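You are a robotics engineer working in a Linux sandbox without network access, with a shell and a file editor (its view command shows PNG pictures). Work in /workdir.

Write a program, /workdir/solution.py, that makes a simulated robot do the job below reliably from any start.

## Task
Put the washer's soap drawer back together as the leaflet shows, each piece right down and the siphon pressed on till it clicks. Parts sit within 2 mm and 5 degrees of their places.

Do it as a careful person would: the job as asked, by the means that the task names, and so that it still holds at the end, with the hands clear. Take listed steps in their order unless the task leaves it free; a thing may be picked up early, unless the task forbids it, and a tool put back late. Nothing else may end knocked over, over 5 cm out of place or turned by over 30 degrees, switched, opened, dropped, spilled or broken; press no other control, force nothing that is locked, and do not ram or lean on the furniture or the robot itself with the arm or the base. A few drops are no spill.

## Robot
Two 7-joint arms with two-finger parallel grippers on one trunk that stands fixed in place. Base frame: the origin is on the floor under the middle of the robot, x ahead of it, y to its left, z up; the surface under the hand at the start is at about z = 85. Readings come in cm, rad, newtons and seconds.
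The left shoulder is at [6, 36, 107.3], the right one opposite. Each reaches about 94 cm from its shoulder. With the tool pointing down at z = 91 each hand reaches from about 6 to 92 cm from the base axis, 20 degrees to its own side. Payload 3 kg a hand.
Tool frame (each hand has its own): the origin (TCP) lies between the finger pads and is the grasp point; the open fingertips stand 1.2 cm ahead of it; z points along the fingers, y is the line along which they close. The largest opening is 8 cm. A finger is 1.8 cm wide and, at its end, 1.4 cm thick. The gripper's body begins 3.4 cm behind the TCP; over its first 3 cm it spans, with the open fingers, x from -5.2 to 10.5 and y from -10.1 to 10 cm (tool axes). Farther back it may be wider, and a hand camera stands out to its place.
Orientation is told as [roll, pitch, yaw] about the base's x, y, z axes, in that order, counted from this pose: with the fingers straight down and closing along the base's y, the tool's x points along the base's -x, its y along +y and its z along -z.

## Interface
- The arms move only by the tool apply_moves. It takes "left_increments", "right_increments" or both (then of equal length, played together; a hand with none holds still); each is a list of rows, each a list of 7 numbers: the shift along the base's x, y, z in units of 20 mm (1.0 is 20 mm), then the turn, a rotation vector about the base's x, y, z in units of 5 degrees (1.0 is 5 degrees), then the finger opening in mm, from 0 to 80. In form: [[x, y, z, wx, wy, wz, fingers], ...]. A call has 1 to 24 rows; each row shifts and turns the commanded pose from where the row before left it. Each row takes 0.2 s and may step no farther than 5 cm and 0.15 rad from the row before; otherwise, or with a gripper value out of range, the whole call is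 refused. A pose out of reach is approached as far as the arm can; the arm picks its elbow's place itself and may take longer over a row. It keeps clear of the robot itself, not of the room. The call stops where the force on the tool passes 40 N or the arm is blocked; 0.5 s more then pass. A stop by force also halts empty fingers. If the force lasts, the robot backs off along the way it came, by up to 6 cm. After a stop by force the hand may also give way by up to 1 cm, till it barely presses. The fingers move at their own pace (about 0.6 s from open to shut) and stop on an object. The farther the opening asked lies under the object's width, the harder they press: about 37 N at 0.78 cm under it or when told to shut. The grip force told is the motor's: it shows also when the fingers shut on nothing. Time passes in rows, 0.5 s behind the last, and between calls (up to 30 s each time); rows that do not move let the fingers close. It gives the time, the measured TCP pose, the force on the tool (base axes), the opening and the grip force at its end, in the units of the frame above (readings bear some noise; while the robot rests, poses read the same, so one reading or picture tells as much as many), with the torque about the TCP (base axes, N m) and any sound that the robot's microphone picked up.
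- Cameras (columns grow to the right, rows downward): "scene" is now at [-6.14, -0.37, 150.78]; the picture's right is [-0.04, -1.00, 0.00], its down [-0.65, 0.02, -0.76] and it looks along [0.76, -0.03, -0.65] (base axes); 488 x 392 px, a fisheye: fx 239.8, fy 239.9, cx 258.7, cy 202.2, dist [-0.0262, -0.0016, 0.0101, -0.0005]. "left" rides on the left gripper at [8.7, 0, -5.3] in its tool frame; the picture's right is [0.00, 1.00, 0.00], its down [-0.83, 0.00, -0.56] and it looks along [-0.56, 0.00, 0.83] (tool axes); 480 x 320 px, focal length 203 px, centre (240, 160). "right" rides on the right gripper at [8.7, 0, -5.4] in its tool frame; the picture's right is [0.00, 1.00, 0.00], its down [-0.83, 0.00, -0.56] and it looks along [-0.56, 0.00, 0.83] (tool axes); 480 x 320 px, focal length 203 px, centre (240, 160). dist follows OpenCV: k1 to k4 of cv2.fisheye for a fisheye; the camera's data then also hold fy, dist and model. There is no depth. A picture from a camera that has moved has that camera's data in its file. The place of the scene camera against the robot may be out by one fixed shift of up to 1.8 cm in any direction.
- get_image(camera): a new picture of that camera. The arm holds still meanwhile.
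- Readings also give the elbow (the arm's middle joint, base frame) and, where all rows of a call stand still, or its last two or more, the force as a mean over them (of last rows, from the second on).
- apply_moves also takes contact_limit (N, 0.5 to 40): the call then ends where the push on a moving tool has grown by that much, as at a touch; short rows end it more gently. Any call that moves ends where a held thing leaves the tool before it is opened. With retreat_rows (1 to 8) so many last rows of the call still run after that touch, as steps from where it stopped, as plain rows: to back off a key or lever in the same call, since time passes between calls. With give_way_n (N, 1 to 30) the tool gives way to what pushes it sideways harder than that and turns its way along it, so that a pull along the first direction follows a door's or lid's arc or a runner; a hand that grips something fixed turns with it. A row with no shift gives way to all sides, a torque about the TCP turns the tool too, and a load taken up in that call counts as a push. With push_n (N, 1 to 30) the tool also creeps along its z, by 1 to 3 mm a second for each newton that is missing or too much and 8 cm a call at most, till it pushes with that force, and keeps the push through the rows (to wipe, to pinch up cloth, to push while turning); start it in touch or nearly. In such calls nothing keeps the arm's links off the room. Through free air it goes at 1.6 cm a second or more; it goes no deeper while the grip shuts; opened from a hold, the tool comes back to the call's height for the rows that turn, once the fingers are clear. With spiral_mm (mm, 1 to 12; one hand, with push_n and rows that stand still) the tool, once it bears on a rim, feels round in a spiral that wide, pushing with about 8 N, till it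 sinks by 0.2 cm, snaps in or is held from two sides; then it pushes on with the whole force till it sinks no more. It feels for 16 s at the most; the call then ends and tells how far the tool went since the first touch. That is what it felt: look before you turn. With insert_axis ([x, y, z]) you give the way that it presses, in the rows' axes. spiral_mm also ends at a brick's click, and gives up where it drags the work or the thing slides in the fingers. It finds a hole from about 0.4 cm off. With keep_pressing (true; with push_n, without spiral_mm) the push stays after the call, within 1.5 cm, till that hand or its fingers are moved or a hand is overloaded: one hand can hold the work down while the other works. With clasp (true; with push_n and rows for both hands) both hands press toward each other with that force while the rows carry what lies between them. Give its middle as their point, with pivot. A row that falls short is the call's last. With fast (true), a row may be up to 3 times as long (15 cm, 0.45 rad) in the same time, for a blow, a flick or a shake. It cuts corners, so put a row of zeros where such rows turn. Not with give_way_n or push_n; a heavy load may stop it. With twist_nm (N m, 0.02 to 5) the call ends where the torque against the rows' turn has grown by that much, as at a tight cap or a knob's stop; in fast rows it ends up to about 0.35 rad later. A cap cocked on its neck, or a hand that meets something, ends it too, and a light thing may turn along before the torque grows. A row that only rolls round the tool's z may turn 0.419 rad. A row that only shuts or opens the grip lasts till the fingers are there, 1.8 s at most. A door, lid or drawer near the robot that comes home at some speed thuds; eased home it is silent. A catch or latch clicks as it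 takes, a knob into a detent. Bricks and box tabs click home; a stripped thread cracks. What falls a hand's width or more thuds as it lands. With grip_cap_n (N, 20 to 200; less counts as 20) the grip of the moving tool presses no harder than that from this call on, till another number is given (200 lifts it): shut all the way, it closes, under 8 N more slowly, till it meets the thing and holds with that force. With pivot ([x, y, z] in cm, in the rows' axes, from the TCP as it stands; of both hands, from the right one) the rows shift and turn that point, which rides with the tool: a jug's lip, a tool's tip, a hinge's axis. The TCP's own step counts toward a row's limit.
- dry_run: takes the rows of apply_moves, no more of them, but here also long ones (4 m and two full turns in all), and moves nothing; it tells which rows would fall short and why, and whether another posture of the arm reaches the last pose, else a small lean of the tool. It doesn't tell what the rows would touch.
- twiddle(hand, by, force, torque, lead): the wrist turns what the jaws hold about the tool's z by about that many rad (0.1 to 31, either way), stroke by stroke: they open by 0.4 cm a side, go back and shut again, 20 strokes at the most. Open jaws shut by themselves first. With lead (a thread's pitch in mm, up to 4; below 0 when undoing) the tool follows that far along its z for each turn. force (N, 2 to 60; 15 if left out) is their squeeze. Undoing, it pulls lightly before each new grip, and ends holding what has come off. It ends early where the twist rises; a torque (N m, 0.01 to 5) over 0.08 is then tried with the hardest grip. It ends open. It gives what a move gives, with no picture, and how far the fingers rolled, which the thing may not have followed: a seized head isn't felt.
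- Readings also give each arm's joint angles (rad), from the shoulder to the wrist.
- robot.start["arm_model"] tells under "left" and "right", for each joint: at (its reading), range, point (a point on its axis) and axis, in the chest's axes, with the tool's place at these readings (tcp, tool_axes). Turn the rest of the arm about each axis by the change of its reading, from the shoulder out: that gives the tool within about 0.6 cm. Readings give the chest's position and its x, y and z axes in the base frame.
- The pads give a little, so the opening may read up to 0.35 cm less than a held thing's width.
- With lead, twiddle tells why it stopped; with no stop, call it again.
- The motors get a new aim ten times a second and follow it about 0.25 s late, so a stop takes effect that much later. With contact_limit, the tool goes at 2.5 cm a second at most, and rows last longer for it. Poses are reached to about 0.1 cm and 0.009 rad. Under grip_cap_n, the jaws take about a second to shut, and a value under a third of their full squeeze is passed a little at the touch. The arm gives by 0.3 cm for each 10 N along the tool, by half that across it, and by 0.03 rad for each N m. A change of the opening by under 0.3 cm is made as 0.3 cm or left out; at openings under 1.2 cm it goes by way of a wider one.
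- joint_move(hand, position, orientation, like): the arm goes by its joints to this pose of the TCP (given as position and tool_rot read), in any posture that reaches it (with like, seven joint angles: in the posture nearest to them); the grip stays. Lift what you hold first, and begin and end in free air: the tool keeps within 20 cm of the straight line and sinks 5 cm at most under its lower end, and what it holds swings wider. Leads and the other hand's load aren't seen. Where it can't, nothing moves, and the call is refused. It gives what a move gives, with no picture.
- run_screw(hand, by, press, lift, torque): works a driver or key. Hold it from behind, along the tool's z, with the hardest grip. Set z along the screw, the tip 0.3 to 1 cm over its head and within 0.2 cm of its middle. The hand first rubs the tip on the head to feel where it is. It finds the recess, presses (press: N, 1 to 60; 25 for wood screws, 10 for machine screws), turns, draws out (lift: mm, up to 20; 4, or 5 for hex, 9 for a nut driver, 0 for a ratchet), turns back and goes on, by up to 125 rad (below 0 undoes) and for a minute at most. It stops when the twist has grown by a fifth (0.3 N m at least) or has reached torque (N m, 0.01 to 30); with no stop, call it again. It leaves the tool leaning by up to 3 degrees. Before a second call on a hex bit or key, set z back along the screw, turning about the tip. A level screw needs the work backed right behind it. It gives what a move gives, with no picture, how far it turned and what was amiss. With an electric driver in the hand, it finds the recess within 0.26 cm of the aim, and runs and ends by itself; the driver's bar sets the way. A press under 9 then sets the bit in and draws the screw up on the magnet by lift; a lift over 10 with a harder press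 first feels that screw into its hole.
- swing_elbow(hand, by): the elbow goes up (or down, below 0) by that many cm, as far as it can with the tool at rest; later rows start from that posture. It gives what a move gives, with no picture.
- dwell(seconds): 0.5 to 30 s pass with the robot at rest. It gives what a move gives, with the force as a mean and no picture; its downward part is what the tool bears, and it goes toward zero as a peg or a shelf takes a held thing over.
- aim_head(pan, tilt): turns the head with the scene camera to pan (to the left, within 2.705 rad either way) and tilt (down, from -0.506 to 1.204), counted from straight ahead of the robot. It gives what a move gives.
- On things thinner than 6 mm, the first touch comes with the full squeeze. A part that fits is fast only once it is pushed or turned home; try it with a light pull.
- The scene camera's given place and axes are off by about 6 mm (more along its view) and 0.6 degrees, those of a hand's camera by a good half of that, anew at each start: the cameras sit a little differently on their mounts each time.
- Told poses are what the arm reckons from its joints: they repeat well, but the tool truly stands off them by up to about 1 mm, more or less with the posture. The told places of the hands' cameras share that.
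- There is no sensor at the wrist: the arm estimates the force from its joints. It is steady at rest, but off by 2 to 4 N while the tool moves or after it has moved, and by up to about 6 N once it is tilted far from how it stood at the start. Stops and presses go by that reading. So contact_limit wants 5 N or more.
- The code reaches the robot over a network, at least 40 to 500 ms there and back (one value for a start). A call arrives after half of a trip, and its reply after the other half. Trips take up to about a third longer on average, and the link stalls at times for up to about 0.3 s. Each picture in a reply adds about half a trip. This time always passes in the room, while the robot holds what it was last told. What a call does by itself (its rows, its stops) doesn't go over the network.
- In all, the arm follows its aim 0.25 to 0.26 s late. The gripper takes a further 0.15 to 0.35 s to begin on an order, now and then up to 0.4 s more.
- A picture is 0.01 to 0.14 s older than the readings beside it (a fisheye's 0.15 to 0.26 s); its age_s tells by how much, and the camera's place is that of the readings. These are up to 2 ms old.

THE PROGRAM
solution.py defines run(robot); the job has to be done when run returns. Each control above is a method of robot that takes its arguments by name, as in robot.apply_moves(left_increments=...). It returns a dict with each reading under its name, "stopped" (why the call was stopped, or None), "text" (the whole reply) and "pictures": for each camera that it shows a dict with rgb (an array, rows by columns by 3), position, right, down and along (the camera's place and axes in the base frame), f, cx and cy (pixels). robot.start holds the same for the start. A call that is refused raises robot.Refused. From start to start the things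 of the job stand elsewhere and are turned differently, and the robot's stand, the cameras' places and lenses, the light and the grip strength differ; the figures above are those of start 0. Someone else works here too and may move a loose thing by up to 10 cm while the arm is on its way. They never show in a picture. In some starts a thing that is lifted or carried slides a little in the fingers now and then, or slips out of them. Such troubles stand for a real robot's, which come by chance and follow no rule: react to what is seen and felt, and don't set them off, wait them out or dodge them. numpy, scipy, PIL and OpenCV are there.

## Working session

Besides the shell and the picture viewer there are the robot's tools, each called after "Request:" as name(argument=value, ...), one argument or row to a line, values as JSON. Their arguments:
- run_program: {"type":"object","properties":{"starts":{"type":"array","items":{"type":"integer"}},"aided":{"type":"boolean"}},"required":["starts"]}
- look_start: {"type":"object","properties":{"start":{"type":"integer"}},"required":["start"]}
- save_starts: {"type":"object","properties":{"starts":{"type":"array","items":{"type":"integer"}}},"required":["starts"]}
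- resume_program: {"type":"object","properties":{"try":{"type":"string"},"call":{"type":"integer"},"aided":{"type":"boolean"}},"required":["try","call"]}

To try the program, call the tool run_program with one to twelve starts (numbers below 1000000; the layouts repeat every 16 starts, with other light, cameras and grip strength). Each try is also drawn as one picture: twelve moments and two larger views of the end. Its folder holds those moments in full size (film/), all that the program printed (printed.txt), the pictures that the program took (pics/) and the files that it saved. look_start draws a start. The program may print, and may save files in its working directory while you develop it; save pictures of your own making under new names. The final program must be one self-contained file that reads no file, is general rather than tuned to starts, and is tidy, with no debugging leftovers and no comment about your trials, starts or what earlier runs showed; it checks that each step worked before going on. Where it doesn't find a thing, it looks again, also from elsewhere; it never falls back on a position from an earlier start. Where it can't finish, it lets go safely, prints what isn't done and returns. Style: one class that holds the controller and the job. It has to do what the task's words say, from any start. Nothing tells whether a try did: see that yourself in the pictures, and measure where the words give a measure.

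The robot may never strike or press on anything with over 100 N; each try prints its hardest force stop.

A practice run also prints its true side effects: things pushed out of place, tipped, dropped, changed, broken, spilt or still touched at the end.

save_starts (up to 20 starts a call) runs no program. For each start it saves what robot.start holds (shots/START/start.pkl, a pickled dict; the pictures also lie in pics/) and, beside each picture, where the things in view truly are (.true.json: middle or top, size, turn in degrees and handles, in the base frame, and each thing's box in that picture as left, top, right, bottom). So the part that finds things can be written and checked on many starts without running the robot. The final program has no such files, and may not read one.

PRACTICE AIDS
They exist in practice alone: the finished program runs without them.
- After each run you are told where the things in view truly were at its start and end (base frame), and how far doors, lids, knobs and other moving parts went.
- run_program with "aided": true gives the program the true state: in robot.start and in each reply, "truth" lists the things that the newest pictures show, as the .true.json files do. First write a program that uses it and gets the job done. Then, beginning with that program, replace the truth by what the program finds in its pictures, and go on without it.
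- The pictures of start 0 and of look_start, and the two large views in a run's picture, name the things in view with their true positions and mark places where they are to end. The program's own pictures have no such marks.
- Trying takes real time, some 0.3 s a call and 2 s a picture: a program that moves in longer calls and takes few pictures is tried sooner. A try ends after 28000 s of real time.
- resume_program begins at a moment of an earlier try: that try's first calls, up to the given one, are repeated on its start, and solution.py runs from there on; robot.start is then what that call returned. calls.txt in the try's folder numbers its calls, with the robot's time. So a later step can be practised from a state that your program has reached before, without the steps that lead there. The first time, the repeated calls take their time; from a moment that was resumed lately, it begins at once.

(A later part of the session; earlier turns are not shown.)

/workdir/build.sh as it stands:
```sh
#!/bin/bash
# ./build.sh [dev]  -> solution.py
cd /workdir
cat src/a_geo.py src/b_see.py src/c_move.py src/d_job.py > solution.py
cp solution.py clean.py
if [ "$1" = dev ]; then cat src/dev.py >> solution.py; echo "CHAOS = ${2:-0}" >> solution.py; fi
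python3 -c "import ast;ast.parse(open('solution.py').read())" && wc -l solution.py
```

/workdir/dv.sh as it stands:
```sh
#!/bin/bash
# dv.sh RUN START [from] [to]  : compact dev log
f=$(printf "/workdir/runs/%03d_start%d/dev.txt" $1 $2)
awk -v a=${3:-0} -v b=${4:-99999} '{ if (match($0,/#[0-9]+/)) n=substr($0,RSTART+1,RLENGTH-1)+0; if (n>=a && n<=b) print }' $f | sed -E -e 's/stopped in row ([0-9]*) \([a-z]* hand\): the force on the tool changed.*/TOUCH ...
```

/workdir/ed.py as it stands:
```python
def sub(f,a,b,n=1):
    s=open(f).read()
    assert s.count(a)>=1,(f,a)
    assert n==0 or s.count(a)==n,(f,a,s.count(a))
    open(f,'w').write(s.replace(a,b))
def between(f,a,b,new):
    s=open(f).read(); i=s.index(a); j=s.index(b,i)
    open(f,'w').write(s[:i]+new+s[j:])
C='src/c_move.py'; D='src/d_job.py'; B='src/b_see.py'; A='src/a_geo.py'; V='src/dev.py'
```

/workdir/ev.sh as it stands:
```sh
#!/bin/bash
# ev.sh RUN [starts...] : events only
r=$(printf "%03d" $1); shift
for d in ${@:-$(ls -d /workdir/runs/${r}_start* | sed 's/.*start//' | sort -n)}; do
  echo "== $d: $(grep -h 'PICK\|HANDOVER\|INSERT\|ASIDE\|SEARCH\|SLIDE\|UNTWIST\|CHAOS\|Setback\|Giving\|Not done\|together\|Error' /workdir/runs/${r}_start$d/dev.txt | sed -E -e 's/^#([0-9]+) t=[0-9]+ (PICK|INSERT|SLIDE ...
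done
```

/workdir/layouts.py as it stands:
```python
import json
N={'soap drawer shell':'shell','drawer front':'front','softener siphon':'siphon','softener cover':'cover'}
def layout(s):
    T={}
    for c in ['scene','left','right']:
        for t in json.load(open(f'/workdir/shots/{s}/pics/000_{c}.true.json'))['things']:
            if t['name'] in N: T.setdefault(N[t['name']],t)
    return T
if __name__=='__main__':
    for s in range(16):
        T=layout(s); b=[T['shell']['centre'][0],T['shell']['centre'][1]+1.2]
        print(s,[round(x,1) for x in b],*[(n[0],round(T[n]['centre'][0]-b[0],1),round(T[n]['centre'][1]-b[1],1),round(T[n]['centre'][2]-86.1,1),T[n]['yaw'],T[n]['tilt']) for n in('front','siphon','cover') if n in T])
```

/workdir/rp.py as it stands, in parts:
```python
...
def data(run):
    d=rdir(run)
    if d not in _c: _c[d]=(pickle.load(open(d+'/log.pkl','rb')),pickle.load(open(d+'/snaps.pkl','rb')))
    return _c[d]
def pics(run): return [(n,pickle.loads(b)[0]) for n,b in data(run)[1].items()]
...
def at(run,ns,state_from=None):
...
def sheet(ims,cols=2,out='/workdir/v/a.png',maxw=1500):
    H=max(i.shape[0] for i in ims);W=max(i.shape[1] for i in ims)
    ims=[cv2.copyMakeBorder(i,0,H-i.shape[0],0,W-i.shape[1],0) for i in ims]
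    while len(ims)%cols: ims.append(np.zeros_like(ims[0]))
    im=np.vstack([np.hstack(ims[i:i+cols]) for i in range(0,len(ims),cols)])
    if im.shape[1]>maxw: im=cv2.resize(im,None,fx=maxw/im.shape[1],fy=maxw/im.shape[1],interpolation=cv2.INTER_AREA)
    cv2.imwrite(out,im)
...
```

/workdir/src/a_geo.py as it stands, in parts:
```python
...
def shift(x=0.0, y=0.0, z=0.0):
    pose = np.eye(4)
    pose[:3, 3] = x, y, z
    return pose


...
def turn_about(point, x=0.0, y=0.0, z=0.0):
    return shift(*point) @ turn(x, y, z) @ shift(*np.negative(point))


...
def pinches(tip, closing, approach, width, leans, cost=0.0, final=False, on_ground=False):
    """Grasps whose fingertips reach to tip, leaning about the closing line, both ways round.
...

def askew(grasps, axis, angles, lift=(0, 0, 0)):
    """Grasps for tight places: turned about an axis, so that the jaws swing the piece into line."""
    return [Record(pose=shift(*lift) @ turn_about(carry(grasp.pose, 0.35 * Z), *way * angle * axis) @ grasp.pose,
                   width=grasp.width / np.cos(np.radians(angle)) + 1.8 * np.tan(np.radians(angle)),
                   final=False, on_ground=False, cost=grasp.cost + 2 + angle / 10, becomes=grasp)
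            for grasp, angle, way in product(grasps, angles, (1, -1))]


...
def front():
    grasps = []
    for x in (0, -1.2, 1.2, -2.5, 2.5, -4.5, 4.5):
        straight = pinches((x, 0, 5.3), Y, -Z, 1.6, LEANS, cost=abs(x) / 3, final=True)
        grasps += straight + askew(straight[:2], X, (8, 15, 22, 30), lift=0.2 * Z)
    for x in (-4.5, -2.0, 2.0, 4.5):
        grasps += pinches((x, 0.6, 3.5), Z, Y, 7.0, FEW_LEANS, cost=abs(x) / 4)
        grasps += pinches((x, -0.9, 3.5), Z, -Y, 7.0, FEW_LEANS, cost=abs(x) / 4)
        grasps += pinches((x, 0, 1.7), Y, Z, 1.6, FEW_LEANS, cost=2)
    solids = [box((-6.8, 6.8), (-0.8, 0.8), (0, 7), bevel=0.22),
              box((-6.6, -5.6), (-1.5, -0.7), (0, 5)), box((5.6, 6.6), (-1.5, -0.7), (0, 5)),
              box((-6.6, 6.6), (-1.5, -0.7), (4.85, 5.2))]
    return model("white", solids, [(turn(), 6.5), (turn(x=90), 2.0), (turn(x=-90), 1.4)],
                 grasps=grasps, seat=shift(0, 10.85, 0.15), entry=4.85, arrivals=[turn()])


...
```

```bash
cd /workdir && cat > t4.py <<'EOF'
from rp import *
log,snaps=data((14,11))
for a,b,h in ((125,129,'right'),(244,248,'left'),(271,275,'left'),(298,301,'left')):
    for n in range(a,b+1):
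        nm,k,o=log[n]
        print(n,nm,len(k.get(h+'_increments',[])),k.get(h+'_increments',[[0]*7])[-1][6],o[h+'_position'],o[h+'_finger_gap'],o[h+'_grip_force'],o[h+'_force'],round(o['time'],1),o['stopped'])
    print()
EOF
python3 t4.py
```

```text
125 apply_moves 5 34.0 [63.53, -23.53, 87.69] 3.39 0.0 [1.2, 0.0, 0.9] 232.2 None
126 apply_moves 4 0.0 [63.54, -23.57, 87.67] 0.0 20.0 [1.4, -0.8, 1.3] 234.0 None
127 apply_moves 2 0.0 [63.54, -23.57, 87.67] 0.0 20.7 [1.2, -0.6, 1.2] 235.1 None
128 apply_moves 4 34.0 [63.54, -23.56, 87.67] 3.39 0.0 [1.3, -0.6, 1.3] 236.9 None
129 apply_moves 4 34.0 [63.47, -23.63, 94.12] 3.39 0.0 [1.3, 0.1, -1.6] 238.3 None

244 apply_moves 5 32.0 [60.78, 22.26, 92.42] 3.19 0.1 [1.2, 1.3, 1.1] 435.5 None
245 apply_moves 4 0.0 [60.77, 22.25, 92.45] 2.21 26.1 [1.0, 0.7, 1.7] 437.3 None
246 apply_moves 2 0.0 [60.77, 22.25, 92.45] 2.21 26.1 [1.0, 0.6, 1.5] 438.3 None
247 apply_moves 4 32.0 [60.77, 22.25, 92.45] 3.22 0.2 [1.4, 0.9, 0.6] 440.1 None
248 apply_moves 4 32.0 [60.69, 22.26, 98.9] 3.22 0.1 [-1.1, 0.0, -2.8] 441.6 None

271 apply_moves 6 32.0 [60.57, 22.71, 92.41] 3.16 0.0 [0.9, 0.9, 0.8] 489.4 None
272 apply_moves 4 0.0 [60.58, 22.7, 92.43] 2.21 26.2 [1.1, 0.4, 1.1] 491.2 None
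273 apply_moves 2 0.0 [60.58, 22.7, 92.43] 2.21 26.3 [1.1, 0.5, 1.4] 492.2 None
274 apply_moves 4 32.0 [60.58, 22.7, 92.43] 3.22 0.0 [0.9, 1.3, 0.5] 494.0 None
275 apply_moves 4 32.0 [60.57, 22.68, 99.0] 3.22 0.1 [-0.4, 0.0, -1.8] 495.4 None

298 apply_moves 5 32.0 [60.37, 23.19, 92.52] 3.19 0.1 [-1.3, -0.4, 1.1] 545.1 None
299 apply_moves 4 0.0 [60.44, 23.09, 92.73] 1.57 25.7 [-1.0, -0.8, 6.1] 546.9 None
300 apply_moves 2 0.0 [60.45, 23.1, 92.73] 1.57 26.7 [-0.8, -0.7, 6.0] 547.9 None
301 apply_moves 7 0.0 [60.37, 23.18, 100.86] 1.57 25.9 [-0.8, -0.1, -4.1] 549.9 None
```

```bash
cd /workdir && python3 - <<'EOF'
from ed import *
sub(A,"pinches((x, 0, 5.3), Y, -Z, 1.6","pinches((x, 0, 5.6), Y, -Z, 1.6")
sub(A,"(8, 15, 22, 30), lift=0.2 * Z)","(8, 15, 22, 30))")
sub(A,"def askew(grasps, axis, angles, lift=(0, 0, 0)):","def askew(grasps, axis, angles):")
sub(A,"pose=shift(*lift) @ turn_about(","pose=turn_about(")
EOF
./dv.sh 14 6 111 231 | grep -v "^ #.* \(left\|right\) \[" ; grep -m1 -A8 "mounts" runs/014_start6/dev.txt | cut -c1-100 | head -3
```

```text
 #111 fit 1x2 0.33 divider y-90.5 t0.8 e [-0.03 -0.08 -0.02] y-90.0 t1
#111 t=254 SLIDE siphon right [-1.35 -2.34 0.] pressed True open 8.0 [86.8 -23.08 88.99 -1.5 -23.28 13.93]
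#123 t=290 SEARCH siphon
 #139 fit 31x4 0.90 siphon y51.6 t90.0 e [-0.19 -0.03 0.11] y-128.0 t90
#139 t=319 SLIDE siphon right [-0. -2.7 0.] pressed True open 1.3 [83.36 -17.85 88.38 4.35 -19.83 16.93]
#150 t=356 SEARCH siphon
 #167 fit 31x4 0.89 siphon y-132.5 t89.9 e [-0.14 -0.07 0.14] y48.0 t90
#167 t=388 SLIDE siphon right [-2.7 0. 0.] pressed True open 8.0 [85.99 -23.75 88.94 -9.1 -20.83 -7.77]
#177 t=422 SEARCH siphon
 #194 fit 31x4 0.93 siphon y-135.4 t89.2 e [-0.12 0.05 0.14] y45.0 t90
#194 t=453 SLIDE siphon right [-0. -5. 0.] pressed False open 8.0 [85.26 -18.15 87.36 12.75 -27.13 25.74]
#203 t=487 SEARCH siphon
 #219 fit 31x4 0.89 siphon y-71.2 t89.7 e [-0.08 0.03 0.12] y109.0 t90
#219 t=516 PICK siphon right cost 4.1 open 3.4 w 1.8 [83.76 -20.59 87.11 16.63 -26.42 16.62] in piece [-1.1 -0.15 2.23] [0.86 0.12 0.5]
 #224 fit 1x1 0.80 siphon y-71.3 t89.8 e [-0.14 -0.02 0.12] y109.0 t90
#231 t=547 HANDOVER [50.31 -2.2 97.99 45.08 0. 86.01] [50.52 2.2 98.27 -45.08 0. -96.93]
  mounts {'left': array([-0.2 ,  0.07,  0.02, -0.32,  0.23, -0.05]), 'right': array([-0.04,  0.09, -
     mat [70.42 -4.06 86.26] yaw -90.0 tilt 0.1 | err [-0.08 -0.06  0.06] yaw -90.0 tilt 0 age 0 0.6
     shell [70.43 -5.22 88.65] yaw -90.0 tilt 0.1 | err [-0.07 -0.02  0.05] yaw -90.0 tilt 0 age 0 0
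```

```bash
cd /workdir && ./build.sh dev && python3 -m pyflakes clean.py 2>&1 | head; timeout 500 python3 t_plan.py 0 16 2>&1 | cut -c1-170 | tail -18
```

```text
1728 solution.py
python3.13: No module named pyflakes
    j,desc,lines,t=trial(n,W)
                   ~~~~~^^^^^
  File "/workdir/t_plan.py", line 71, in trial
    with contextlib.redirect_stdout(out): j.run()
                                          ~~~~~^^
  File "/workdir/clean.py", line 1564, in run
    self.assemble()
    ~~~~~~~~~~~~~^^
  File "/workdir/clean.py", line 1552, in assemble
    self.attempt(self.advance, name)
    ~~~~~~~~~~~~^^^^^^^^^^^^^^^^^^^^
  File "/workdir/clean.py", line 1538, in attempt
    step(*arguments)
    ~~~~^^^^^^^^^^^^
  File "/workdir/clean.py", line 1516, in advance
    return self.inspect(name)
           ~~~~~~~~~~~~^^^^^^
TypeError: Sim.inspect() takes 1 positional argument but 2 were given
```

```bash
cd /workdir && sed -n 1,75p t_plan.py | cut -c1-200 | grep -n "def \|inspect\|clicked\|done"
```

```text
7:def settle(name,x,y,yaw,mat,rest=0):
21:    def __init__(s,n): s.start=pickle.load(open(f'shots/{n}/start.pkl','rb'))
23:    def setup(s,world):
25:    def tool(s,h): return s.poses[h] if hasattr(s,'poses') else DrawerJob.tool(s,h)
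26:    def gap(s,h): return s.gaps[h]
27:    def survey(s,d):
30:    def play(s,h,poses,**o):
35:    def feel(s,h,goal,step=.4,limit=8):
39:    def press(s,h): s.clicked=True
40:    def shut_on(s,h,n,g): s.gaps[h]=(g.becomes or g).width; return super().shut_on(h,n,g)
41:    def in_reach(s,h,p): return True
42:    def take_view(s,c): return Record(told=s.tool(c)@s.lens[c])
43:    def best_fit(s,n,poses,*a,**k): return poses[0],1.
44:    def missed(s,*a): return False
45:    def measure_hold(s,*a,**k): pass
46:    def inspect(s): pass
47:    def search(s,n): s.note(n,s.world[n])
48:    def pick(s,w): s.story.append(f'{w.name[:3]}-{w.hand[0]}({w.grasp.width:.1f},{w.cost:.1f})'); super().pick(w)
49:    def slide(s,w):
51:    def hand_over(s,*a): s.story.append('HO'); super().hand_over(*a)
52:    def lay_aside(s,*a): s.story.append('ASIDE'); super().lay_aside(*a)
53:    def insert(s,seat,op): s.story.append(f'in{s.seating(s.held.hand,s.held.name,s.held.grasp)[0]:.1f}'+(f't{np.degrees(np.arccos(seat[2,2])):.0f}' if seat[2,2]<.9999 else '')); super().insert(seat,op
54:def world(n,rng=None):
68:def trial(n,W):
```

```bash
cd /workdir && sed -i 's/def inspect(s): pass/def inspect(s,n): s.done.append(n); s.reserve=1.0\n    def lower(s,h,home,slack): s.move(h,home); return True/; s/def press(s,h): s.clicked=True/def press(s,h): s.clicked=True; return True/' t_plan.py && timeout 550 python3 t_plan.py 0 16 2>&1 | cut -c1-170 | tail -18
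```

```text
0 [55.5 -4. ]  8s sip-l(1.8,2.4) HO cov-r(0.8,1.7) fro-l(1.6,0.2) |  OK
1 [80.5  6. ]  4s sip-r(1.8,1.4) HO cov-r(0.8,0.6) ASIDE cov-l(0.8,1.9) fro-l(1.6,0.1) |  OK
2 [70.5  6. ]  4s sip-r(1.8,1.8) HO cov-r(0.8,0.0) fro-l(1.6,0.0) |  OK
3 [70.5 -4. ]  4s sip-r(6.8,1.4) HO cov-r(0.8,0.0) fro-l(1.6,0.0) |  OK
4 [65.5 -9. ]  6s sip-r(1.8,3.4) HO cov-r(0.8,0.0) fro-l(1.6,0.0) |  OK
5 [65.5  6. ]  6s sip-r(1.8,2.5) HO cov-r(0.8,0.0) fro-l(1.6,0.0) |  OK
6 [70.5 -4. ]  11s sip-r(1.4,4.2) ASIDE sip-l(1.8,2.1) HO cov-r(0.8,0.4) fro-l(2.5,4.4) |  OK
7 [70.5  1. ]  4s sip-r(2.3,7.6) HO cov-r(0.8,1.2) fro-l(1.6,0.0) |  OK
8 [70.5  6. ]  5s sip-r(1.8,4.4) HO cov-r(0.8,0.0) fro-l(1.6,0.0) |  OK
9 [70.5  1. ]  5s sip-r(1.8,1.2) HO cov-r(5.1,2.2) HO fro-l(1.6,0.0) |  OK
10 [65.5  6. ]  8s fro-l(1.6,0.0) ASIDE sip-r(1.8,0.1) HO cov-r(0.8,0.0) fro-l(1.6,0.4) |  OK
11 [60.5  1. ]  6s sip-r(1.8,0.1) HO cov-r(0.8,0.6) fro-l(1.6,0.0) |  OK
12 [65.5 -4. ]  8s fro-l(1.6,0.0) ASIDE sip-r(6.8,2.5) HO cov-r(0.8,0.0) fro-l(1.6,0.3) |  OK
13 [65.5 -4. ]  26s SLIDE-sip-r([ 2.5 -4.3],top,8) sip-r(6.8,2.1) HO cov-r(0.8,1.3) fro-l(1.9,3.1) |  OK
14 [70.5 -4. ]  6s sip-r(1.8,1.5) HO cov-r(0.8,0.0) fro-l(1.6,0.1) |  OK
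15 [65.5  1. ]  9s fro-l(1.6,0.8) ASIDE sip-l(1.8,2.0) HO cov-r(0.8,0.6) fro-l(1.6,0.3) |  OK
```

```bash
cd /workdir && rm -rf src_v014 && cp -r src src_v015
```

```text
(no output)
```

Request:
run_program(
  starts=[8,10,17,18,19,28,21,22],
  aided=true,
)

```text
start 8: the program ran to its end; ended at 584 s after 329 calls; force stops 0; side effects: none; picture: runs/015_start8/film.png
truly, at the start (base frame, cm): liquid gate middle [65.3, 21.5, 89.4], turned -90.0 degrees; drawer divider middle [73.8, 21.5, 89.4], turned -90.0 degrees; softener cover middle [62.9, -12.3, 87.3], turned -108.0 degrees; drawer front middle [70.0, 29.0, 89.6], turned -64.0 degrees; softener siphon middle [79.5, -10.2, 87.0], turned 102.0 degrees; laundry brush middle [66.0, 43.0, 87.1], turned -80.0 degrees; soap drawer shell middle [70.5, 4.8, 88.6], turned -90.0 degrees; leaflet middle [86.7, 20.0, 99.7], turned -90.0 degrees; drawer kit board middle [70.5, 6.0, 86.2], turned -90.0 degrees; laundry soap bar middle [66.0, 60.0, 86.7], turned -75.0 degrees; button blank middle [66.0, -43.0, 85.9], turned -90.0 degrees; belt buckle middle [70.5, -44.0, 85.7], turned -90.0 degrees; button blank middle [66.0, -47.0, 85.9], turned -90.0 degrees; button tray middle [68.0, -47.0, 86.2], turned -90.0 degrees; button press lever middle [94.3, -10.1, 114.2], turned to -0.0 degrees (shut 0.0, open 45.0)
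truly, at the end (base frame, cm): liquid gate middle [68.1, 1.3, 89.8], turned 90.0 degrees; drawer divider middle [73.5, 4.8, 89.8], turned -90.0 degrees; softener cover middle [73.4, -0.4, 91.7], turned -90.0 degrees; drawer front middle [70.4, 15.3, 89.8], turned -90.0 degrees; softener siphon middle [73.4, -2.4, 90.1], turned -162.0 degrees; laundry brush middle [66.0, 43.0, 87.1], turned -80.0 degrees; button blank middle [66.0, -43.0, 85.9], turned -90.0 degrees; laundry soap bar middle [66.0, 60.0, 86.7], turned -75.0 degrees; button blank middle [66.0, -47.0, 85.9], turned -90.0 degrees; button tray middle [68.0, -47.0, 86.2], turned -90.0 degrees; button blank middle [66.0, -51.0, 85.9], turned -90.0 degrees; belt buckle middle [70.5, -44.0, 85.7], turned -90.0 degrees; belt buckle middle [70.5, -50.0, 85.7], turned -90.0 degrees; ink pad middle [66.5, -63.0, 85.8], turned -90.0 degrees; plastic jug middle [68.0, 75.9, 91.3], turned 90.0 degrees
truly, parts that move: button press lever turns from 0 (shut) to 45 (open) degrees: -0 at the start, -0 to -0 on the way, -0 at the end; press ram slides from 0 (shut) to 52 (open) mm: -0 at the start, -0 to -0 on the way, -0 at the end; ultrasonic timer turns from 0 (shut) to 270 (open) degrees: 0 at the start, 0 to 0 on the way, 0 at the end; till key 3 slides from 0 (shut) to 3 (open) mm: -0 at the start, -0 to -0 on the way, -0 at the end; sealer arm turns from -28 (shut) to 0 (open) degrees: -28 at the start, -28 to -28 on the way, -28 at the end; printer switch turns from 0 (shut) to 50 (open) degrees: -0 at the start, -0 to -0 on the way, -0 at the end; laundry scale tare button slides from 0 (shut) to 2 (open) mm: -0 at the start, -0 to -0 on the way, -0 at the end
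[227] Setback: the cover has slipped out of the fingers.
[329] The drawer is back together.
[329] cpu 61 calls 329 pictures 55

start 10: the program ran to its end; ended at 2737 s after 1352 calls; force stops 0; side effects: none; picture: runs/015_start10/film.png
truly, at the start (base frame, cm): liquid gate middle [60.3, 21.5, 89.4], turned -90.0 degrees; drawer divider middle [68.8, 21.5, 89.4], turned -90.0 degrees; softener cover middle [57.0, -16.8, 87.3], turned -136.0 degrees; drawer front middle [62.6, 26.1, 89.6], turned 78.0 degrees; softener siphon middle [67.6, -16.4, 87.0], turned -171.0 degrees; laundry brush middle [61.0, 43.0, 87.1], turned -80.0 degrees; button press lever middle [89.3, -10.1, 114.2], turned to -0.0 degrees (shut 0.0, open 45.0); button blank middle [61.0, -43.0, 85.9], turned -90.0 degrees; belt buckle middle [65.5, -44.0, 85.7], turned -90.0 degrees; leaflet middle [81.7, 20.0, 99.7], turned -90.0 degrees; button blank middle [61.0, -47.0, 85.9], turned -90.0 degrees; button tray middle [63.0, -47.0, 86.2], turned -90.0 degrees; ultrasonic timer middle [85.7, -31.5, 89.6], turned to 0.0 degrees (shut 0.0, open 270.0); press ram middle [90.0, -7.0, 99.8], slid to -0.0 (shut 0.0, open 5.2); soap drawer shell middle [65.5, 4.8, 88.6], turned -90.0 degrees; laundry soap bar middle [61.0, 60.0, 86.7], turned -75.0 degrees
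truly, at the end (base frame, cm): liquid gate middle [63.1, -1.2, 89.8], turned -83.0 degrees; drawer divider middle [62.0, 14.8, 86.2], turned -164.0 degrees; softener cover middle [56.9, -16.8, 87.3], turned -136.0 degrees; drawer front middle [45.5, 14.1, 88.5], turned 77.0 degrees; softener siphon middle [67.5, -16.2, 87.0], turned 106.0 degrees; laundry brush middle [61.0, 43.0, 87.1], turned -80.0 degrees; button blank middle [61.0, -43.0, 85.9], turned -90.0 degrees; laundry soap bar middle [61.0, 60.0, 86.7], turned -75.0 degrees; button blank middle [61.0, -47.0, 85.9], turned -90.0 degrees; button tray middle [63.0, -47.0, 86.2], turned -90.0 degrees; button blank middle [61.0, -51.0, 85.9], turned -90.0 degrees; belt buckle middle [65.5, -44.0, 85.7], turned -90.0 degrees; belt buckle middle [65.5, -50.0, 85.7], turned -90.0 degrees; ink pad middle [61.5, -63.0, 85.8], turned -90.0 degrees; plastic jug middle [63.0, 75.9, 91.3], turned 90.0 degrees; ultrasonic timer middle [85.7, -31.5, 89.6], turned to 0.0 degrees (shut 0.0, open 270.0)
truly, parts that move: button press lever turns from 0 (shut) to 45 (open) degrees: -0 at the start, -0 to -0 on the way, -0 at the end; ultrasonic timer turns from 0 (shut) to 270 (open) degrees: 0 at the start, 0 to 0 on the way, 0 at the end; press ram slides from 0 (shut) to 52 (open) mm: -0 at the start, -0 to -0 on the way, -0 at the end; printer switch turns from 0 (shut) to 50 (open) degrees: -0 at the start, -0 to -0 on the way, -0 at the end; sealer arm turns from -28 (shut) to 0 (open) degrees: -28 at the start, -28 to -28 on the way, -28 at the end; print key slides from 0 (shut) to 3 (open) mm: -0 at the start, -0 to -0 on the way, -0 at the end; laundry scale tare button slides from 0 (shut) to 2 (open) mm: -0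 at the start, -0 to -0 on the way, -0 at the end; till drawer slides from 0 (shut) to 140 (open) mm: 0 at the start, 0 to 0 on the way, 0 at the end
[108] Setback: the front has slipped out of the fingers.
[169] Setback: the divider has slipped out of the fingers.
[344] Setback: not where it was: divider.
[852] Setback: the fingers missed the divider.
[1349] Giving up: no way was found to fit the divider.
[1352] Not done: divider, siphon, cover, front.
[1352] cpu 412 calls 1352 pictures 308

start 17: the program ran to its end; ended at 751 s after 354 calls; force stops 0; side effects: none; picture: runs/015_start17/film.png
truly, at the start (base frame, cm): liquid gate middle [75.3, 21.5, 89.4], turned -90.0 degrees; drawer divider middle [83.8, 21.5, 89.4], turned -90.0 degrees; softener cover middle [75.2, -11.9, 87.3], turned -46.0 degrees; drawer front middle [81.3, 28.7, 89.6], turned -49.0 degrees; softener siphon middle [81.5, -20.8, 87.0], turned 6.0 degrees; laundry brush middle [76.0, 43.0, 87.1], turned -80.0 degrees; soap drawer shell middle [80.5, 4.8, 88.6], turned -90.0 degrees; leaflet middle [96.7, 20.0, 99.7], turned -90.0 degrees; drawer kit board middle [80.5, 6.0, 86.2], turned -90.0 degrees; button blank middle [76.0, -43.0, 85.9], turned -90.0 degrees
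truly, at the end (base frame, cm): liquid gate middle [78.3, 1.2, 89.8], turned -90.0 degrees; drawer divider middle [83.6, 4.7, 89.8], turned -90.0 degrees; softener cover middle [83.5, -0.5, 91.7], turned -90.0 degrees; drawer front middle [80.5, 15.2, 89.8], turned -90.0 degrees; softener siphon middle [83.6, -2.5, 90.1], turned -44.0 degrees; laundry brush middle [76.0, 43.0, 87.1], turned -80.0 degrees; button blank middle [76.0, -43.0, 85.9], turned -90.0 degrees; laundry soap bar middle [76.0, 60.0, 86.7], turned -75.0 degrees; button blank middle [76.0, -47.0, 85.9], turned -90.0 degrees; button blank middle [76.0, -51.0, 85.9], turned -90.0 degrees; button tray middle [78.0, -47.0, 86.2], turned -90.0 degrees; belt buckle middle [80.5, -44.0, 85.7], turned -90.0 degrees; belt buckle middle [80.5, -50.0, 85.7], turned -90.0 degrees; ink pad middle [76.5, -63.0, 85.8], turned -90.0 degrees; plastic jug middle [78.0, 75.9, 91.3], turned 90.0 degrees
truly, parts that move: press ram slides from 0 (shut) to 52 (open) mm: -0 at the start, -0 to -0 on the way, -0 at the end; button press lever turns from 0 (shut) to 45 (open) degrees: -0 at the start, -0 to -0 on the way, -0 at the end; ultrasonic timer turns from 0 (shut) to 270 (open) degrees: 0 at the start, 0 to 0 on the way, 0 at the end; sealer arm turns from -28 (shut) to 0 (open) degrees: -28 at the start, -28 to -28 on the way, -28 at the end; printer switch turns from 0 (shut) to 50 (open) degrees: -0 at the start, -0 to -0 on the way, -0 at the end
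[161] Setback: the siphon is not to be made out between the fingers.
[354] The drawer is back together.
[354] cpu 59 calls 354 pictures 55

start 18: the program ran to its end; ended at 605 s after 322 calls; force stops 0; side effects: none; picture: runs/015_start18/film.png
truly, at the start (base frame, cm): liquid gate middle [65.3, 21.5, 89.4], turned -90.0 degrees; drawer divider middle [73.8, 21.5, 89.4], turned -90.0 degrees; softener cover middle [64.1, -22.9, 87.2], turned -51.0 degrees; drawer front middle [72.5, 28.9, 89.6], turned -56.0 degrees; softener siphon middle [78.9, -4.5, 87.0], turned 86.0 degrees; button press lever middle [94.3, -10.1, 114.2], turned to -0.0 degrees (shut 0.0, open 45.0); laundry brush middle [66.0, 43.0, 87.1], turned -80.0 degrees; soap drawer shell middle [70.5, 4.8, 88.6], turned -90.0 degrees; button blank middle [66.0, -43.0, 85.9], turned -90.0 degrees; press ram middle [95.0, -7.0, 99.8], slid to -0.0 (shut 0.0, open 5.2); belt buckle middle [70.5, -44.0, 85.7], turned -90.0 degrees; drawer kit board middle [70.5, 6.0, 86.2], turned -90.0 degrees; button blank middle [66.0, -47.0, 85.9], turned -90.0 degrees; ultrasonic timer middle [90.7, -31.5, 89.6], turned to 0.0 degrees (shut 0.0, open 270.0); button tray middle [68.0, -47.0, 86.2], turned -90.0 degrees; laundry soap bar middle [66.0, 60.0, 86.7], turned -75.0 degrees
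truly, at the end (base frame, cm): liquid gate middle [68.2, 1.3, 89.8], turned -90.0 degrees; drawer divider middle [73.5, 4.8, 89.8], turned -90.0 degrees; softener cover middle [73.5, -0.4, 91.7], turned -89.0 degrees; drawer front middle [70.4, 15.3, 89.8], turned -90.0 degrees; softener siphon middle [73.6, -2.4, 90.1], turned -166.0 degrees; laundry brush middle [66.0, 43.0, 87.1], turned -80.0 degrees; button blank middle [66.0, -43.0, 85.9], turned -90.0 degrees; laundry soap bar middle [66.0, 60.0, 86.7], turned -75.0 degrees; button blank middle [66.0, -47.0, 85.9], turned -90.0 degrees; button tray middle [68.0, -47.0, 86.2], turned -90.0 degrees; button blank middle [66.0, -51.0, 85.9], turned -90.0 degrees; belt buckle middle [70.5, -44.0, 85.7], turned -90.0 degrees; belt buckle middle [70.5, -50.0, 85.7], turned -90.0 degrees; ink pad middle [66.5, -63.0, 85.8], turned -90.0 degrees; plastic jug middle [68.0, 75.9, 91.3], turned 90.0 degrees; paid stamp middle [66.0, -73.0, 88.9], turned -90.0 degrees
truly, parts that move: button press lever turns from 0 (shut) to 45 (open) degrees: -0 at the start, -0 to -0 on the way, -0 at the end; press ram slides from 0 (shut) to 52 (open) mm: -0 at the start, -0 to -0 on the way, -0 at the end; ultrasonic timer turns from 0 (shut) to 270 (open) degrees: 0 at the start, 0 to 0 on the way, 0 at the end; sealer arm turns from -28 (shut) to 0 (open) degrees: -28 at the start, -28 to -28 on the way, -28 at the end; printer switch turns from 0 (shut) to 50 (open) degrees: -0 at the start, -0 to -0 on the way, -0 at the end; till drawer slides from 0 (shut) to 140 (open) mm: 0 at the start, 0 to 0 on the way, 0 at the end; laundry scale tare button slides from 0 (shut) to 2 (open) mm: -0 at the start, -0 to -0 on the way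, -0 at the end
[221] Setback: not where it was: cover.
[322] The drawer is back together.
[322] cpu 60 calls 322 pictures 53

start 19: the program ran to its end; ended at 726 s after 340 calls; force stops 0; side effects: none; picture: runs/015_start19/film.png
truly, at the start (base frame, cm): liquid gate middle [65.3, 11.5, 89.4], turned -90.0 degrees; drawer divider middle [73.8, 11.5, 89.4], turned -90.0 degrees; softener cover middle [63.3, -31.2, 87.4], turned 46.0 degrees; drawer front middle [62.3, 20.7, 89.6], turned -68.0 degrees; softener siphon middle [87.3, -27.5, 85.9], turned -11.0 degrees; laundry brush middle [66.0, 33.0, 87.1], turned -80.0 degrees; button press lever middle [94.3, -20.1, 114.2], turned to -0.0 degrees (shut 0.0, open 45.0); soap drawer shell middle [70.5, -5.2, 88.6], turned -90.0 degrees; leaflet middle [86.7, 10.0, 99.7], turned -90.0 degrees; laundry soap bar middle [66.0, 50.0, 86.7], turned -75.0 degrees; press ram middle [95.0, -17.0, 99.8], slid to -0.0 (shut 0.0, open 5.2); drawer kit board middle [70.5, -4.0, 86.2], turned -90.0 degrees; button blank middle [66.0, -53.0, 85.9], turned -90.0 degrees; ultrasonic timer middle [90.7, -41.5, 89.6], turned to 0.0 degrees (shut 0.0, open 270.0); belt buckle middle [70.5, -54.0, 85.7], turned -90.0 degrees; button blank middle [66.0, -57.0, 85.9], turned -90.0 degrees
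truly, at the end (base frame, cm): liquid gate middle [68.2, -8.7, 89.8], turned -90.0 degrees; drawer divider middle [73.6, -5.1, 89.8], turned -90.0 degrees; softener cover middle [73.6, -10.3, 91.7], turned -90.0 degrees; drawer front middle [70.6, 5.3, 89.8], turned -90.0 degrees; softener siphon middle [73.6, -12.4, 90.1], turned 4.0 degrees; laundry brush middle [66.0, 33.0, 87.1], turned -80.0 degrees; button blank middle [66.0, -53.0, 85.9], turned -90.0 degrees; laundry soap bar middle [66.0, 50.0, 86.7], turned -75.0 degrees; button blank middle [66.0, -57.0, 85.9], turned -90.0 degrees; button tray middle [68.0, -57.0, 86.2], turned -90.0 degrees; button blank middle [66.0, -61.0, 85.9], turned -90.0 degrees; belt buckle middle [70.5, -54.0, 85.7], turned -90.0 degrees; belt buckle middle [70.5, -60.0, 85.7], turned -90.0 degrees; ink pad middle [66.5, -73.0, 85.8], turned -90.0 degrees; plastic jug middle [68.0, 65.9, 91.3], turned 90.0 degrees; paid stamp middle [66.0, -83.0, 88.9], turned -90.0 degrees
truly, parts that move: button press lever turns from 0 (shut) to 45 (open) degrees: -0 at the start, -0 to -0 on the way, -0 at the end; press ram slides from 0 (shut) to 52 (open) mm: -0 at the start, -0 to -0 on the way, -0 at the end; ultrasonic timer turns from 0 (shut) to 270 (open) degrees: 0 at the start, 0 to 0 on the way, 0 at the end; sealer arm turns from -28 (shut) to 0 (open) degrees: -28 at the start, -28 to -28 on the way, -28 at the end; printer switch turns from 0 (shut) to 50 (open) degrees: -0 at the start, -0 to -0 on the way, -0 at the end; till drawer slides from 0 (shut) to 140 (open) mm: 0 at the start, 0 to 0 on the way, 0 at the end; till key 1 slides from 0 (shut) to 3 (open) mm: -0 at the start, -0 to -0 on the way, -0 at the end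; till key 4 slides from 0 (shut) to 3 (open) mm: -0 at the start, -0 to -0 on the way, -0 at the end
[340] The drawer is back together.
[340] cpu 58 calls 340 pictures 53

start 28: the program ran to its end; ended at 288 s after 179 calls; force stops 0; side effects: none; picture: runs/015_start28/film.png
truly, at the start (base frame, cm): liquid gate middle [60.3, 11.5, 89.4], turned -90.0 degrees; drawer divider middle [68.8, 11.5, 89.4], turned -90.0 degrees; softener cover middle [62.3, -30.1, 87.3], turned 41.0 degrees; drawer front middle [65.4, 8.4, 89.6], turned -94.0 degrees; softener siphon middle [71.5, -18.6, 87.0], turned -130.0 degrees; laundry brush middle [61.0, 33.0, 87.1], turned -80.0 degrees; leaflet middle [81.7, 10.0, 99.7], turned -90.0 degrees; print key middle [91.0, 37.0, 95.7], slid to -0.0 (shut 0.0, open 0.3); soap drawer shell middle [65.5, -5.2, 88.6], turned -90.0 degrees; laundry soap bar middle [61.0, 50.0, 86.7], turned -75.0 degrees; button press lever middle [89.3, -20.1, 114.2], turned to -0.0 degrees (shut 0.0, open 45.0); drawer kit board middle [65.5, -4.0, 86.2], turned -90.0 degrees
truly, at the end (base frame, cm): liquid gate middle [60.3, 11.5, 89.4], turned -90.0 degrees; drawer divider middle [68.8, 11.5, 89.4], turned -90.0 degrees; softener cover middle [62.3, -30.1, 87.3], turned 41.0 degrees; drawer front middle [65.4, 8.4, 89.6], turned -94.0 degrees; softener siphon middle [71.5, -18.6, 87.0], turned -130.0 degrees; laundry brush middle [61.0, 33.0, 87.1], turned -80.0 degrees; button blank middle [61.0, -53.0, 85.9], turned -90.0 degrees; button blank middle [61.0, -57.0, 85.9], turned -90.0 degrees; laundry soap bar middle [61.0, 50.0, 86.7], turned -75.0 degrees; button tray middle [63.0, -57.0, 86.2], turned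 -90.0 degrees; button blank middle [61.0, -61.0, 85.9], turned -90.0 degrees; belt buckle middle [65.5, -54.0, 85.7], turned -90.0 degrees; belt buckle middle [65.5, -60.0, 85.7], turned -90.0 degrees; ink pad middle [61.5, -73.0, 85.8], turned -90.0 degrees; plastic jug middle [63.0, 65.9, 91.3], turned 90.0 degrees; ultrasonic timer middle [85.7, -41.5, 89.6], turned to 0.0 degrees (shut 0.0, open 270.0)
truly, parts that move: print key slides from 0 (shut) to 3 (open) mm: -0 at the start, -0 to -0 on the way, -0 at the end; button press lever turns from 0 (shut) to 45 (open) degrees: -0 at the start, -0 to -0 on the way, -0 at the end; ultrasonic timer turns from 0 (shut) to 270 (open) degrees: 0 at the start, 0 to 0 on the way, 0 at the end; press ram slides from 0 (shut) to 52 (open) mm: -0 at the start, -0 to -0 on the way, -0 at the end; sealer arm turns from -28 (shut) to 0 (open) degrees: -28 at the start, -28 to -28 on the way, -28 at the end; laundry scale tare button slides from 0 (shut) to 2 (open) mm: -0 at the start, -0 to -0 on the way, -0 at the end; till key 2 slides from 0 (shut) to 3 (open) mm: -0 at the start, -0 to -0 on the way, -0 at the end
solution.py:458: RuntimeWarning: invalid value encountered in divide
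  tint = np.median(samples / samples[:, 1:2], axis=0)
[54] Setback: the drawer's shell is not in sight.
[176] Giving up: the drawer is not to be found.
[179] Not done: gate, divider, siphon, cover, front.
[179] cpu 6 calls 179 pictures 44

start 21: the program ran to its end; ended at 728 s after 347 calls; force stops 0; side effects: none; picture: runs/015_start21/film.png
truly, at the start (base frame, cm): liquid gate middle [60.3, 21.5, 89.4], turned -90.0 degrees; drawer divider middle [68.8, 21.5, 89.4], turned -90.0 degrees; softener cover middle [64.3, -22.2, 87.3], turned -75.0 degrees; drawer front middle [60.0, 28.4, 89.6], turned -104.0 degrees; softener siphon middle [67.7, -9.4, 87.0], turned 64.0 degrees; laundry brush middle [61.0, 43.0, 87.1], turned -80.0 degrees; soap drawer shell middle [65.5, 4.8, 88.6], turned -90.0 degrees; leaflet middle [81.7, 20.0, 99.7], turned -90.0 degrees; drawer kit board middle [65.5, 6.0, 86.2], turned -90.0 degrees; button press lever middle [89.3, -10.1, 114.2], turned to -0.0 degrees (shut 0.0, open 45.0); press ram middle [90.0, -7.0, 99.8], slid to -0.0 (shut 0.0, open 5.2)
truly, at the end (base frame, cm): liquid gate middle [63.2, 1.2, 89.8], turned -90.0 degrees; drawer divider middle [68.6, 4.8, 89.8], turned -90.0 degrees; softener cover middle [68.7, -0.5, 91.7], turned -89.0 degrees; drawer front middle [65.5, 15.2, 89.8], turned -90.0 degrees; softener siphon middle [68.6, -2.5, 90.1], turned -179.0 degrees; laundry brush middle [61.0, 43.0, 87.1], turned -80.0 degrees; button blank middle [61.0, -43.0, 85.9], turned -90.0 degrees; laundry soap bar middle [61.0, 60.0, 86.7], turned -75.0 degrees; button blank middle [61.0, -47.0, 85.9], turned -90.0 degrees; button tray middle [63.0, -47.0, 86.2], turned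 -90.0 degrees; button blank middle [61.0, -51.0, 85.9], turned -90.0 degrees; belt buckle middle [65.5, -44.0, 85.7], turned -90.0 degrees; belt buckle middle [65.5, -50.0, 85.7], turned -90.0 degrees; ink pad middle [61.5, -63.0, 85.8], turned -90.0 degrees; plastic jug middle [63.0, 75.9, 91.3], turned 90.0 degrees; ultrasonic timer middle [85.7, -31.5, 89.6], turned to 0.0 degrees (shut 0.0, open 270.0)
truly, parts that move: button press lever turns from 0 (shut) to 45 (open) degrees: -0 at the start, -0 to -0 on the way, -0 at the end; press ram slides from 0 (shut) to 52 (open) mm: -0 at the start, -0 to -0 on the way, -0 at the end; ultrasonic timer turns from 0 (shut) to 270 (open) degrees: 0 at the start, 0 to 0 on the way, 0 at the end; sealer arm turns from -28 (shut) to 0 (open) degrees: -28 at the start, -28 to -28 on the way, -28 at the end; print key slides from 0 (shut) to 3 (open) mm: -0 at the start, -0 to -0 on the way, -0 at the end; printer switch turns from 0 (shut) to 50 (open) degrees: -0 at the start, -0 to -0 on the way, -0 at the end
[260] Setback: the cover does not sit in its place.
[347] The drawer is back together.
[347] cpu 53 calls 347 pictures 52

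start 22: the program ran to its end; ended at 1618 s after 789 calls; force stops 0; side effects: none; picture: runs/015_start22/film.png
truly, at the start (base frame, cm): liquid gate middle [65.3, 11.5, 89.4], turned -90.0 degrees; drawer divider middle [73.8, 11.5, 89.4], turned -90.0 degrees; softener cover middle [68.2, -31.3, 87.3], turned -23.0 degrees; drawer front middle [75.7, 21.7, 89.6], turned 170.0 degrees; softener siphon middle [85.5, -17.4, 85.9], turned -129.0 degrees; laundry brush middle [66.0, 33.0, 87.1], turned -80.0 degrees; leaflet middle [86.7, 10.0, 99.7], turned -90.0 degrees; laundry soap bar middle [66.0, 50.0, 86.7], turned -75.0 degrees; soap drawer shell middle [70.5, -5.2, 88.6], turned -90.0 degrees; drawer kit board middle [70.5, -4.0, 86.2], turned -90.0 degrees; button blank middle [66.0, -53.0, 85.9], turned -90.0 degrees
truly, at the end (base frame, cm): liquid gate middle [68.2, -8.7, 89.8], turned -90.0 degrees; drawer divider middle [73.6, -5.2, 89.8], turned -90.0 degrees; softener cover middle [73.6, -10.5, 91.7], turned -90.0 degrees; drawer front middle [75.9, 21.7, 89.6], turned 171.0 degrees; softener siphon middle [73.6, -12.4, 90.1], turned 12.0 degrees; laundry brush middle [66.0, 33.0, 87.1], turned -80.0 degrees; button blank middle [66.0, -53.0, 85.9], turned -90.0 degrees; laundry soap bar middle [66.0, 50.0, 86.7], turned -75.0 degrees; button blank middle [66.0, -57.0, 85.9], turned -90.0 degrees; button tray middle [68.0, -57.0, 86.2], turned -90.0 degrees; button blank middle [66.0, -61.0, 85.9], turned -90.0 degrees; belt buckle middle [70.5, -54.0, 85.7], turned -90.0 degrees; belt buckle middle [70.5, -60.0, 85.7], turned -90.0 degrees; ink pad middle [66.5, -73.0, 85.8], turned -90.0 degrees; plastic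 jug middle [68.0, 65.9, 91.3], turned 90.0 degrees
truly, parts that move: press ram slides from 0 (shut) to 52 (open) mm: -0 at the start, -0 to -0 on the way, -0 at the end; button press lever turns from 0 (shut) to 45 (open) degrees: -0 at the start, -0 to -0 on the way, -0 at the end; ultrasonic timer turns from 0 (shut) to 270 (open) degrees: 0 at the start, 0 to 0 on the way, 0 at the end; sealer arm turns from -28 (shut) to 0 (open) degrees: -28 at the start, -28 to -28 on the way, -28 at the end; printer switch turns from 0 (shut) to 50 (open) degrees: -0 at the start, -0 to -0 on the way, -0 at the end; till drawer slides from 0 (shut) to 140 (open) mm: 0 at the start, 0 to 0 on the way, 0 at the end; till key 1 slides from 0 (shut) to 3 (open) mm: -0 at the start, -0 to -0 on the way, -0 at the end; sealer heat dial turns from 0 (shut) to 240 (open) degrees: 0 at the start, 0 to 0 on the way, 0 at the end
[330] Setback: the fingers missed the front.
[787] Giving up: no way was found to fit the front.
[789] Not done: front.
[789] cpu 220 calls 789 pictures 140
```

```bash
cd /workdir; ./ev.sh 15; ./dv.sh 15 28 0 70 | head -20; cat > t4.py <<'EOF'
from rp import *
run=(15,28); ps=pics(run)[:4]; print(ps)
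ims=[]
for n,c in ps:
    j,views=at(run,[n]); v=views[0]
    im=v.picture['rgb'][...,::-1].copy(); ims.append(im)
    ims.append(np.uint8(255*np.dstack([v.match['blue'],v.match['green'],v.match['white']])))
sheet(ims,cols=4)
EOF
python3 t4.py
```

```text
== 8: 53Pgat-l 66Igat-l 101Pdiv-l 112Idiv-l 138Psip-r 153HO 172Isip-l 213Pcov-r (cover slip) 227SEARCH 241Pcov-r 254Icov-r 283Pfro-l 297Ifro-l DONE 
== 10: 53Pgat-l 66Igat-l 96Pfro-l (front slip) 108SEARCH 123Pfro-l 134ASIDE 140SEARCH 155Pdiv-l 167Idiv-l (divider slip) 169SEARCH 218UNTWIST 221SLIDE-div-l 231SEARCH 337Pdiv-l (not where it was: divider) 344SEARCH 408UNTWIST 413Pdiv-l (not where it was: divider) 419SEARCH 511SLIDE-div-l 522SEARCH 584UNTWIST 589SLIDE-div-l 600SEARCH 706SLIDE-div-l 717SEARCH 839UNTWIST 843Pdiv-r (fingers missed the divider) 852SEARCH 960SLIDE-div-l 973SEARCH 1102UNTWIST 1107SLIDE-div-r 1117SEARCH 1206Pfro-l 1217ASIDE 1223SEARCH 1238Pfro-l (not where it was: divider) 1243SEARCH Giving up: no way was found to fit the divider. Not done: divider, siphon, cover, front. 
== 17: 52Pgat-l 65Igat-l 97Pdiv-l 108Idiv-l 137Psip-r 151HO (siphon is not to be made out between the fingers) 161HO 183UNTWIST 190Isip-l 231Pcov-r 246ASIDE 252SEARCH 268Pcov-l 283Icov-l 313Pfro-l 324Ifro-l DONE 
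== 18: 53Pgat-l 66Igat-l 98Pdiv-l 110Idiv-l 137Psip-r 153HO 173Isip-l 213Pcov-r (not where it was: cover) 221SEARCH 237Pcov-r 249Icov-r 277Pfro-l 291Ifro-l DONE 
== 19: 54Pgat-l 68Igat-l 99Pdiv-l 111Idiv-l 139Psip-r 152ASIDE 158SEARCH 173Psip-l 187HO 205UNTWIST 211Isip-r 253Pcov-r 266Icov-r 295Pfro-l 309Ifro-l DONE 
== 21: 53Pgat-l 66Igat-l 96Pdiv-l 108Idiv-l 122UNTWIST 137Psip-r 150HO 169Isip-l 205Pcov-r 219UNTWIST 225Icov-r 244UNTWIST (cover does not sit in its place) 260Pcov-l 274Icov-l 304Pfro-l 316Ifro-l DONE 
== 22: 54Pgat-l 68Igat-l 99Pdiv-l 111Idiv-l 138SLIDE-sip-r 150SEARCH 166SLIDE-sip-r 176SEARCH 193Psip-r 205HO 226UNTWIST 233Isip-l 273Pcov-r 288Icov-r 315Pfro-l (fingers missed the front) 330SEARCH 345Pfro-l (fingers missed the front) 356SEARCH 371Pfro-l (fingers missed the front) 382SEARCH 397Pfro-l (fingers missed the front) 408SEARCH 423Pfro-l (fingers missed the front) 434SEARCH 449Pfro-l (fingers missed the front) 460SEARCH 475Pfro-l (fingers missed the front) 486SEARCH 501Pfro-l (fingers missed the front) 512SEARCH 527Pfro-l (fingers missed the front) 538SEARCH 553Pfro-l (fingers missed the front) 564SEARCH 579Pfro-l (fingers missed the front) 590SEARCH 605Pfro-l (fingers missed the front) 61
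== 28: (drawer's shell is not in sight) (drawer's shell is not in sight) (drawer's shell is not in sight) Giving up: the drawer is not to be found. Not done: gate, divider, siphon, cover, front. 
 #7 fit 2x1 0.60 mat y-90.0 t0.0 e [0.13 0.13 0.1] y-90.0 t0 age 5
 #12 fit 2x1 0.43 mat y-89.9 t0.0 e [0.36 0.11 0.1] y-90.0 t0
 #54 fit 0x12 0.00 shell
Setback: the drawer's shell is not in sight.
 #62 fit 2x1 0.60 mat y-90.0 t0.0 e [0.12 0.14 0.1] y-90.0 t0 age 4
 #67 fit 0x1 0.00 mat
[(7, 'scene'), (12, 'left'), (15, 'left'), (18, 'left')]
```

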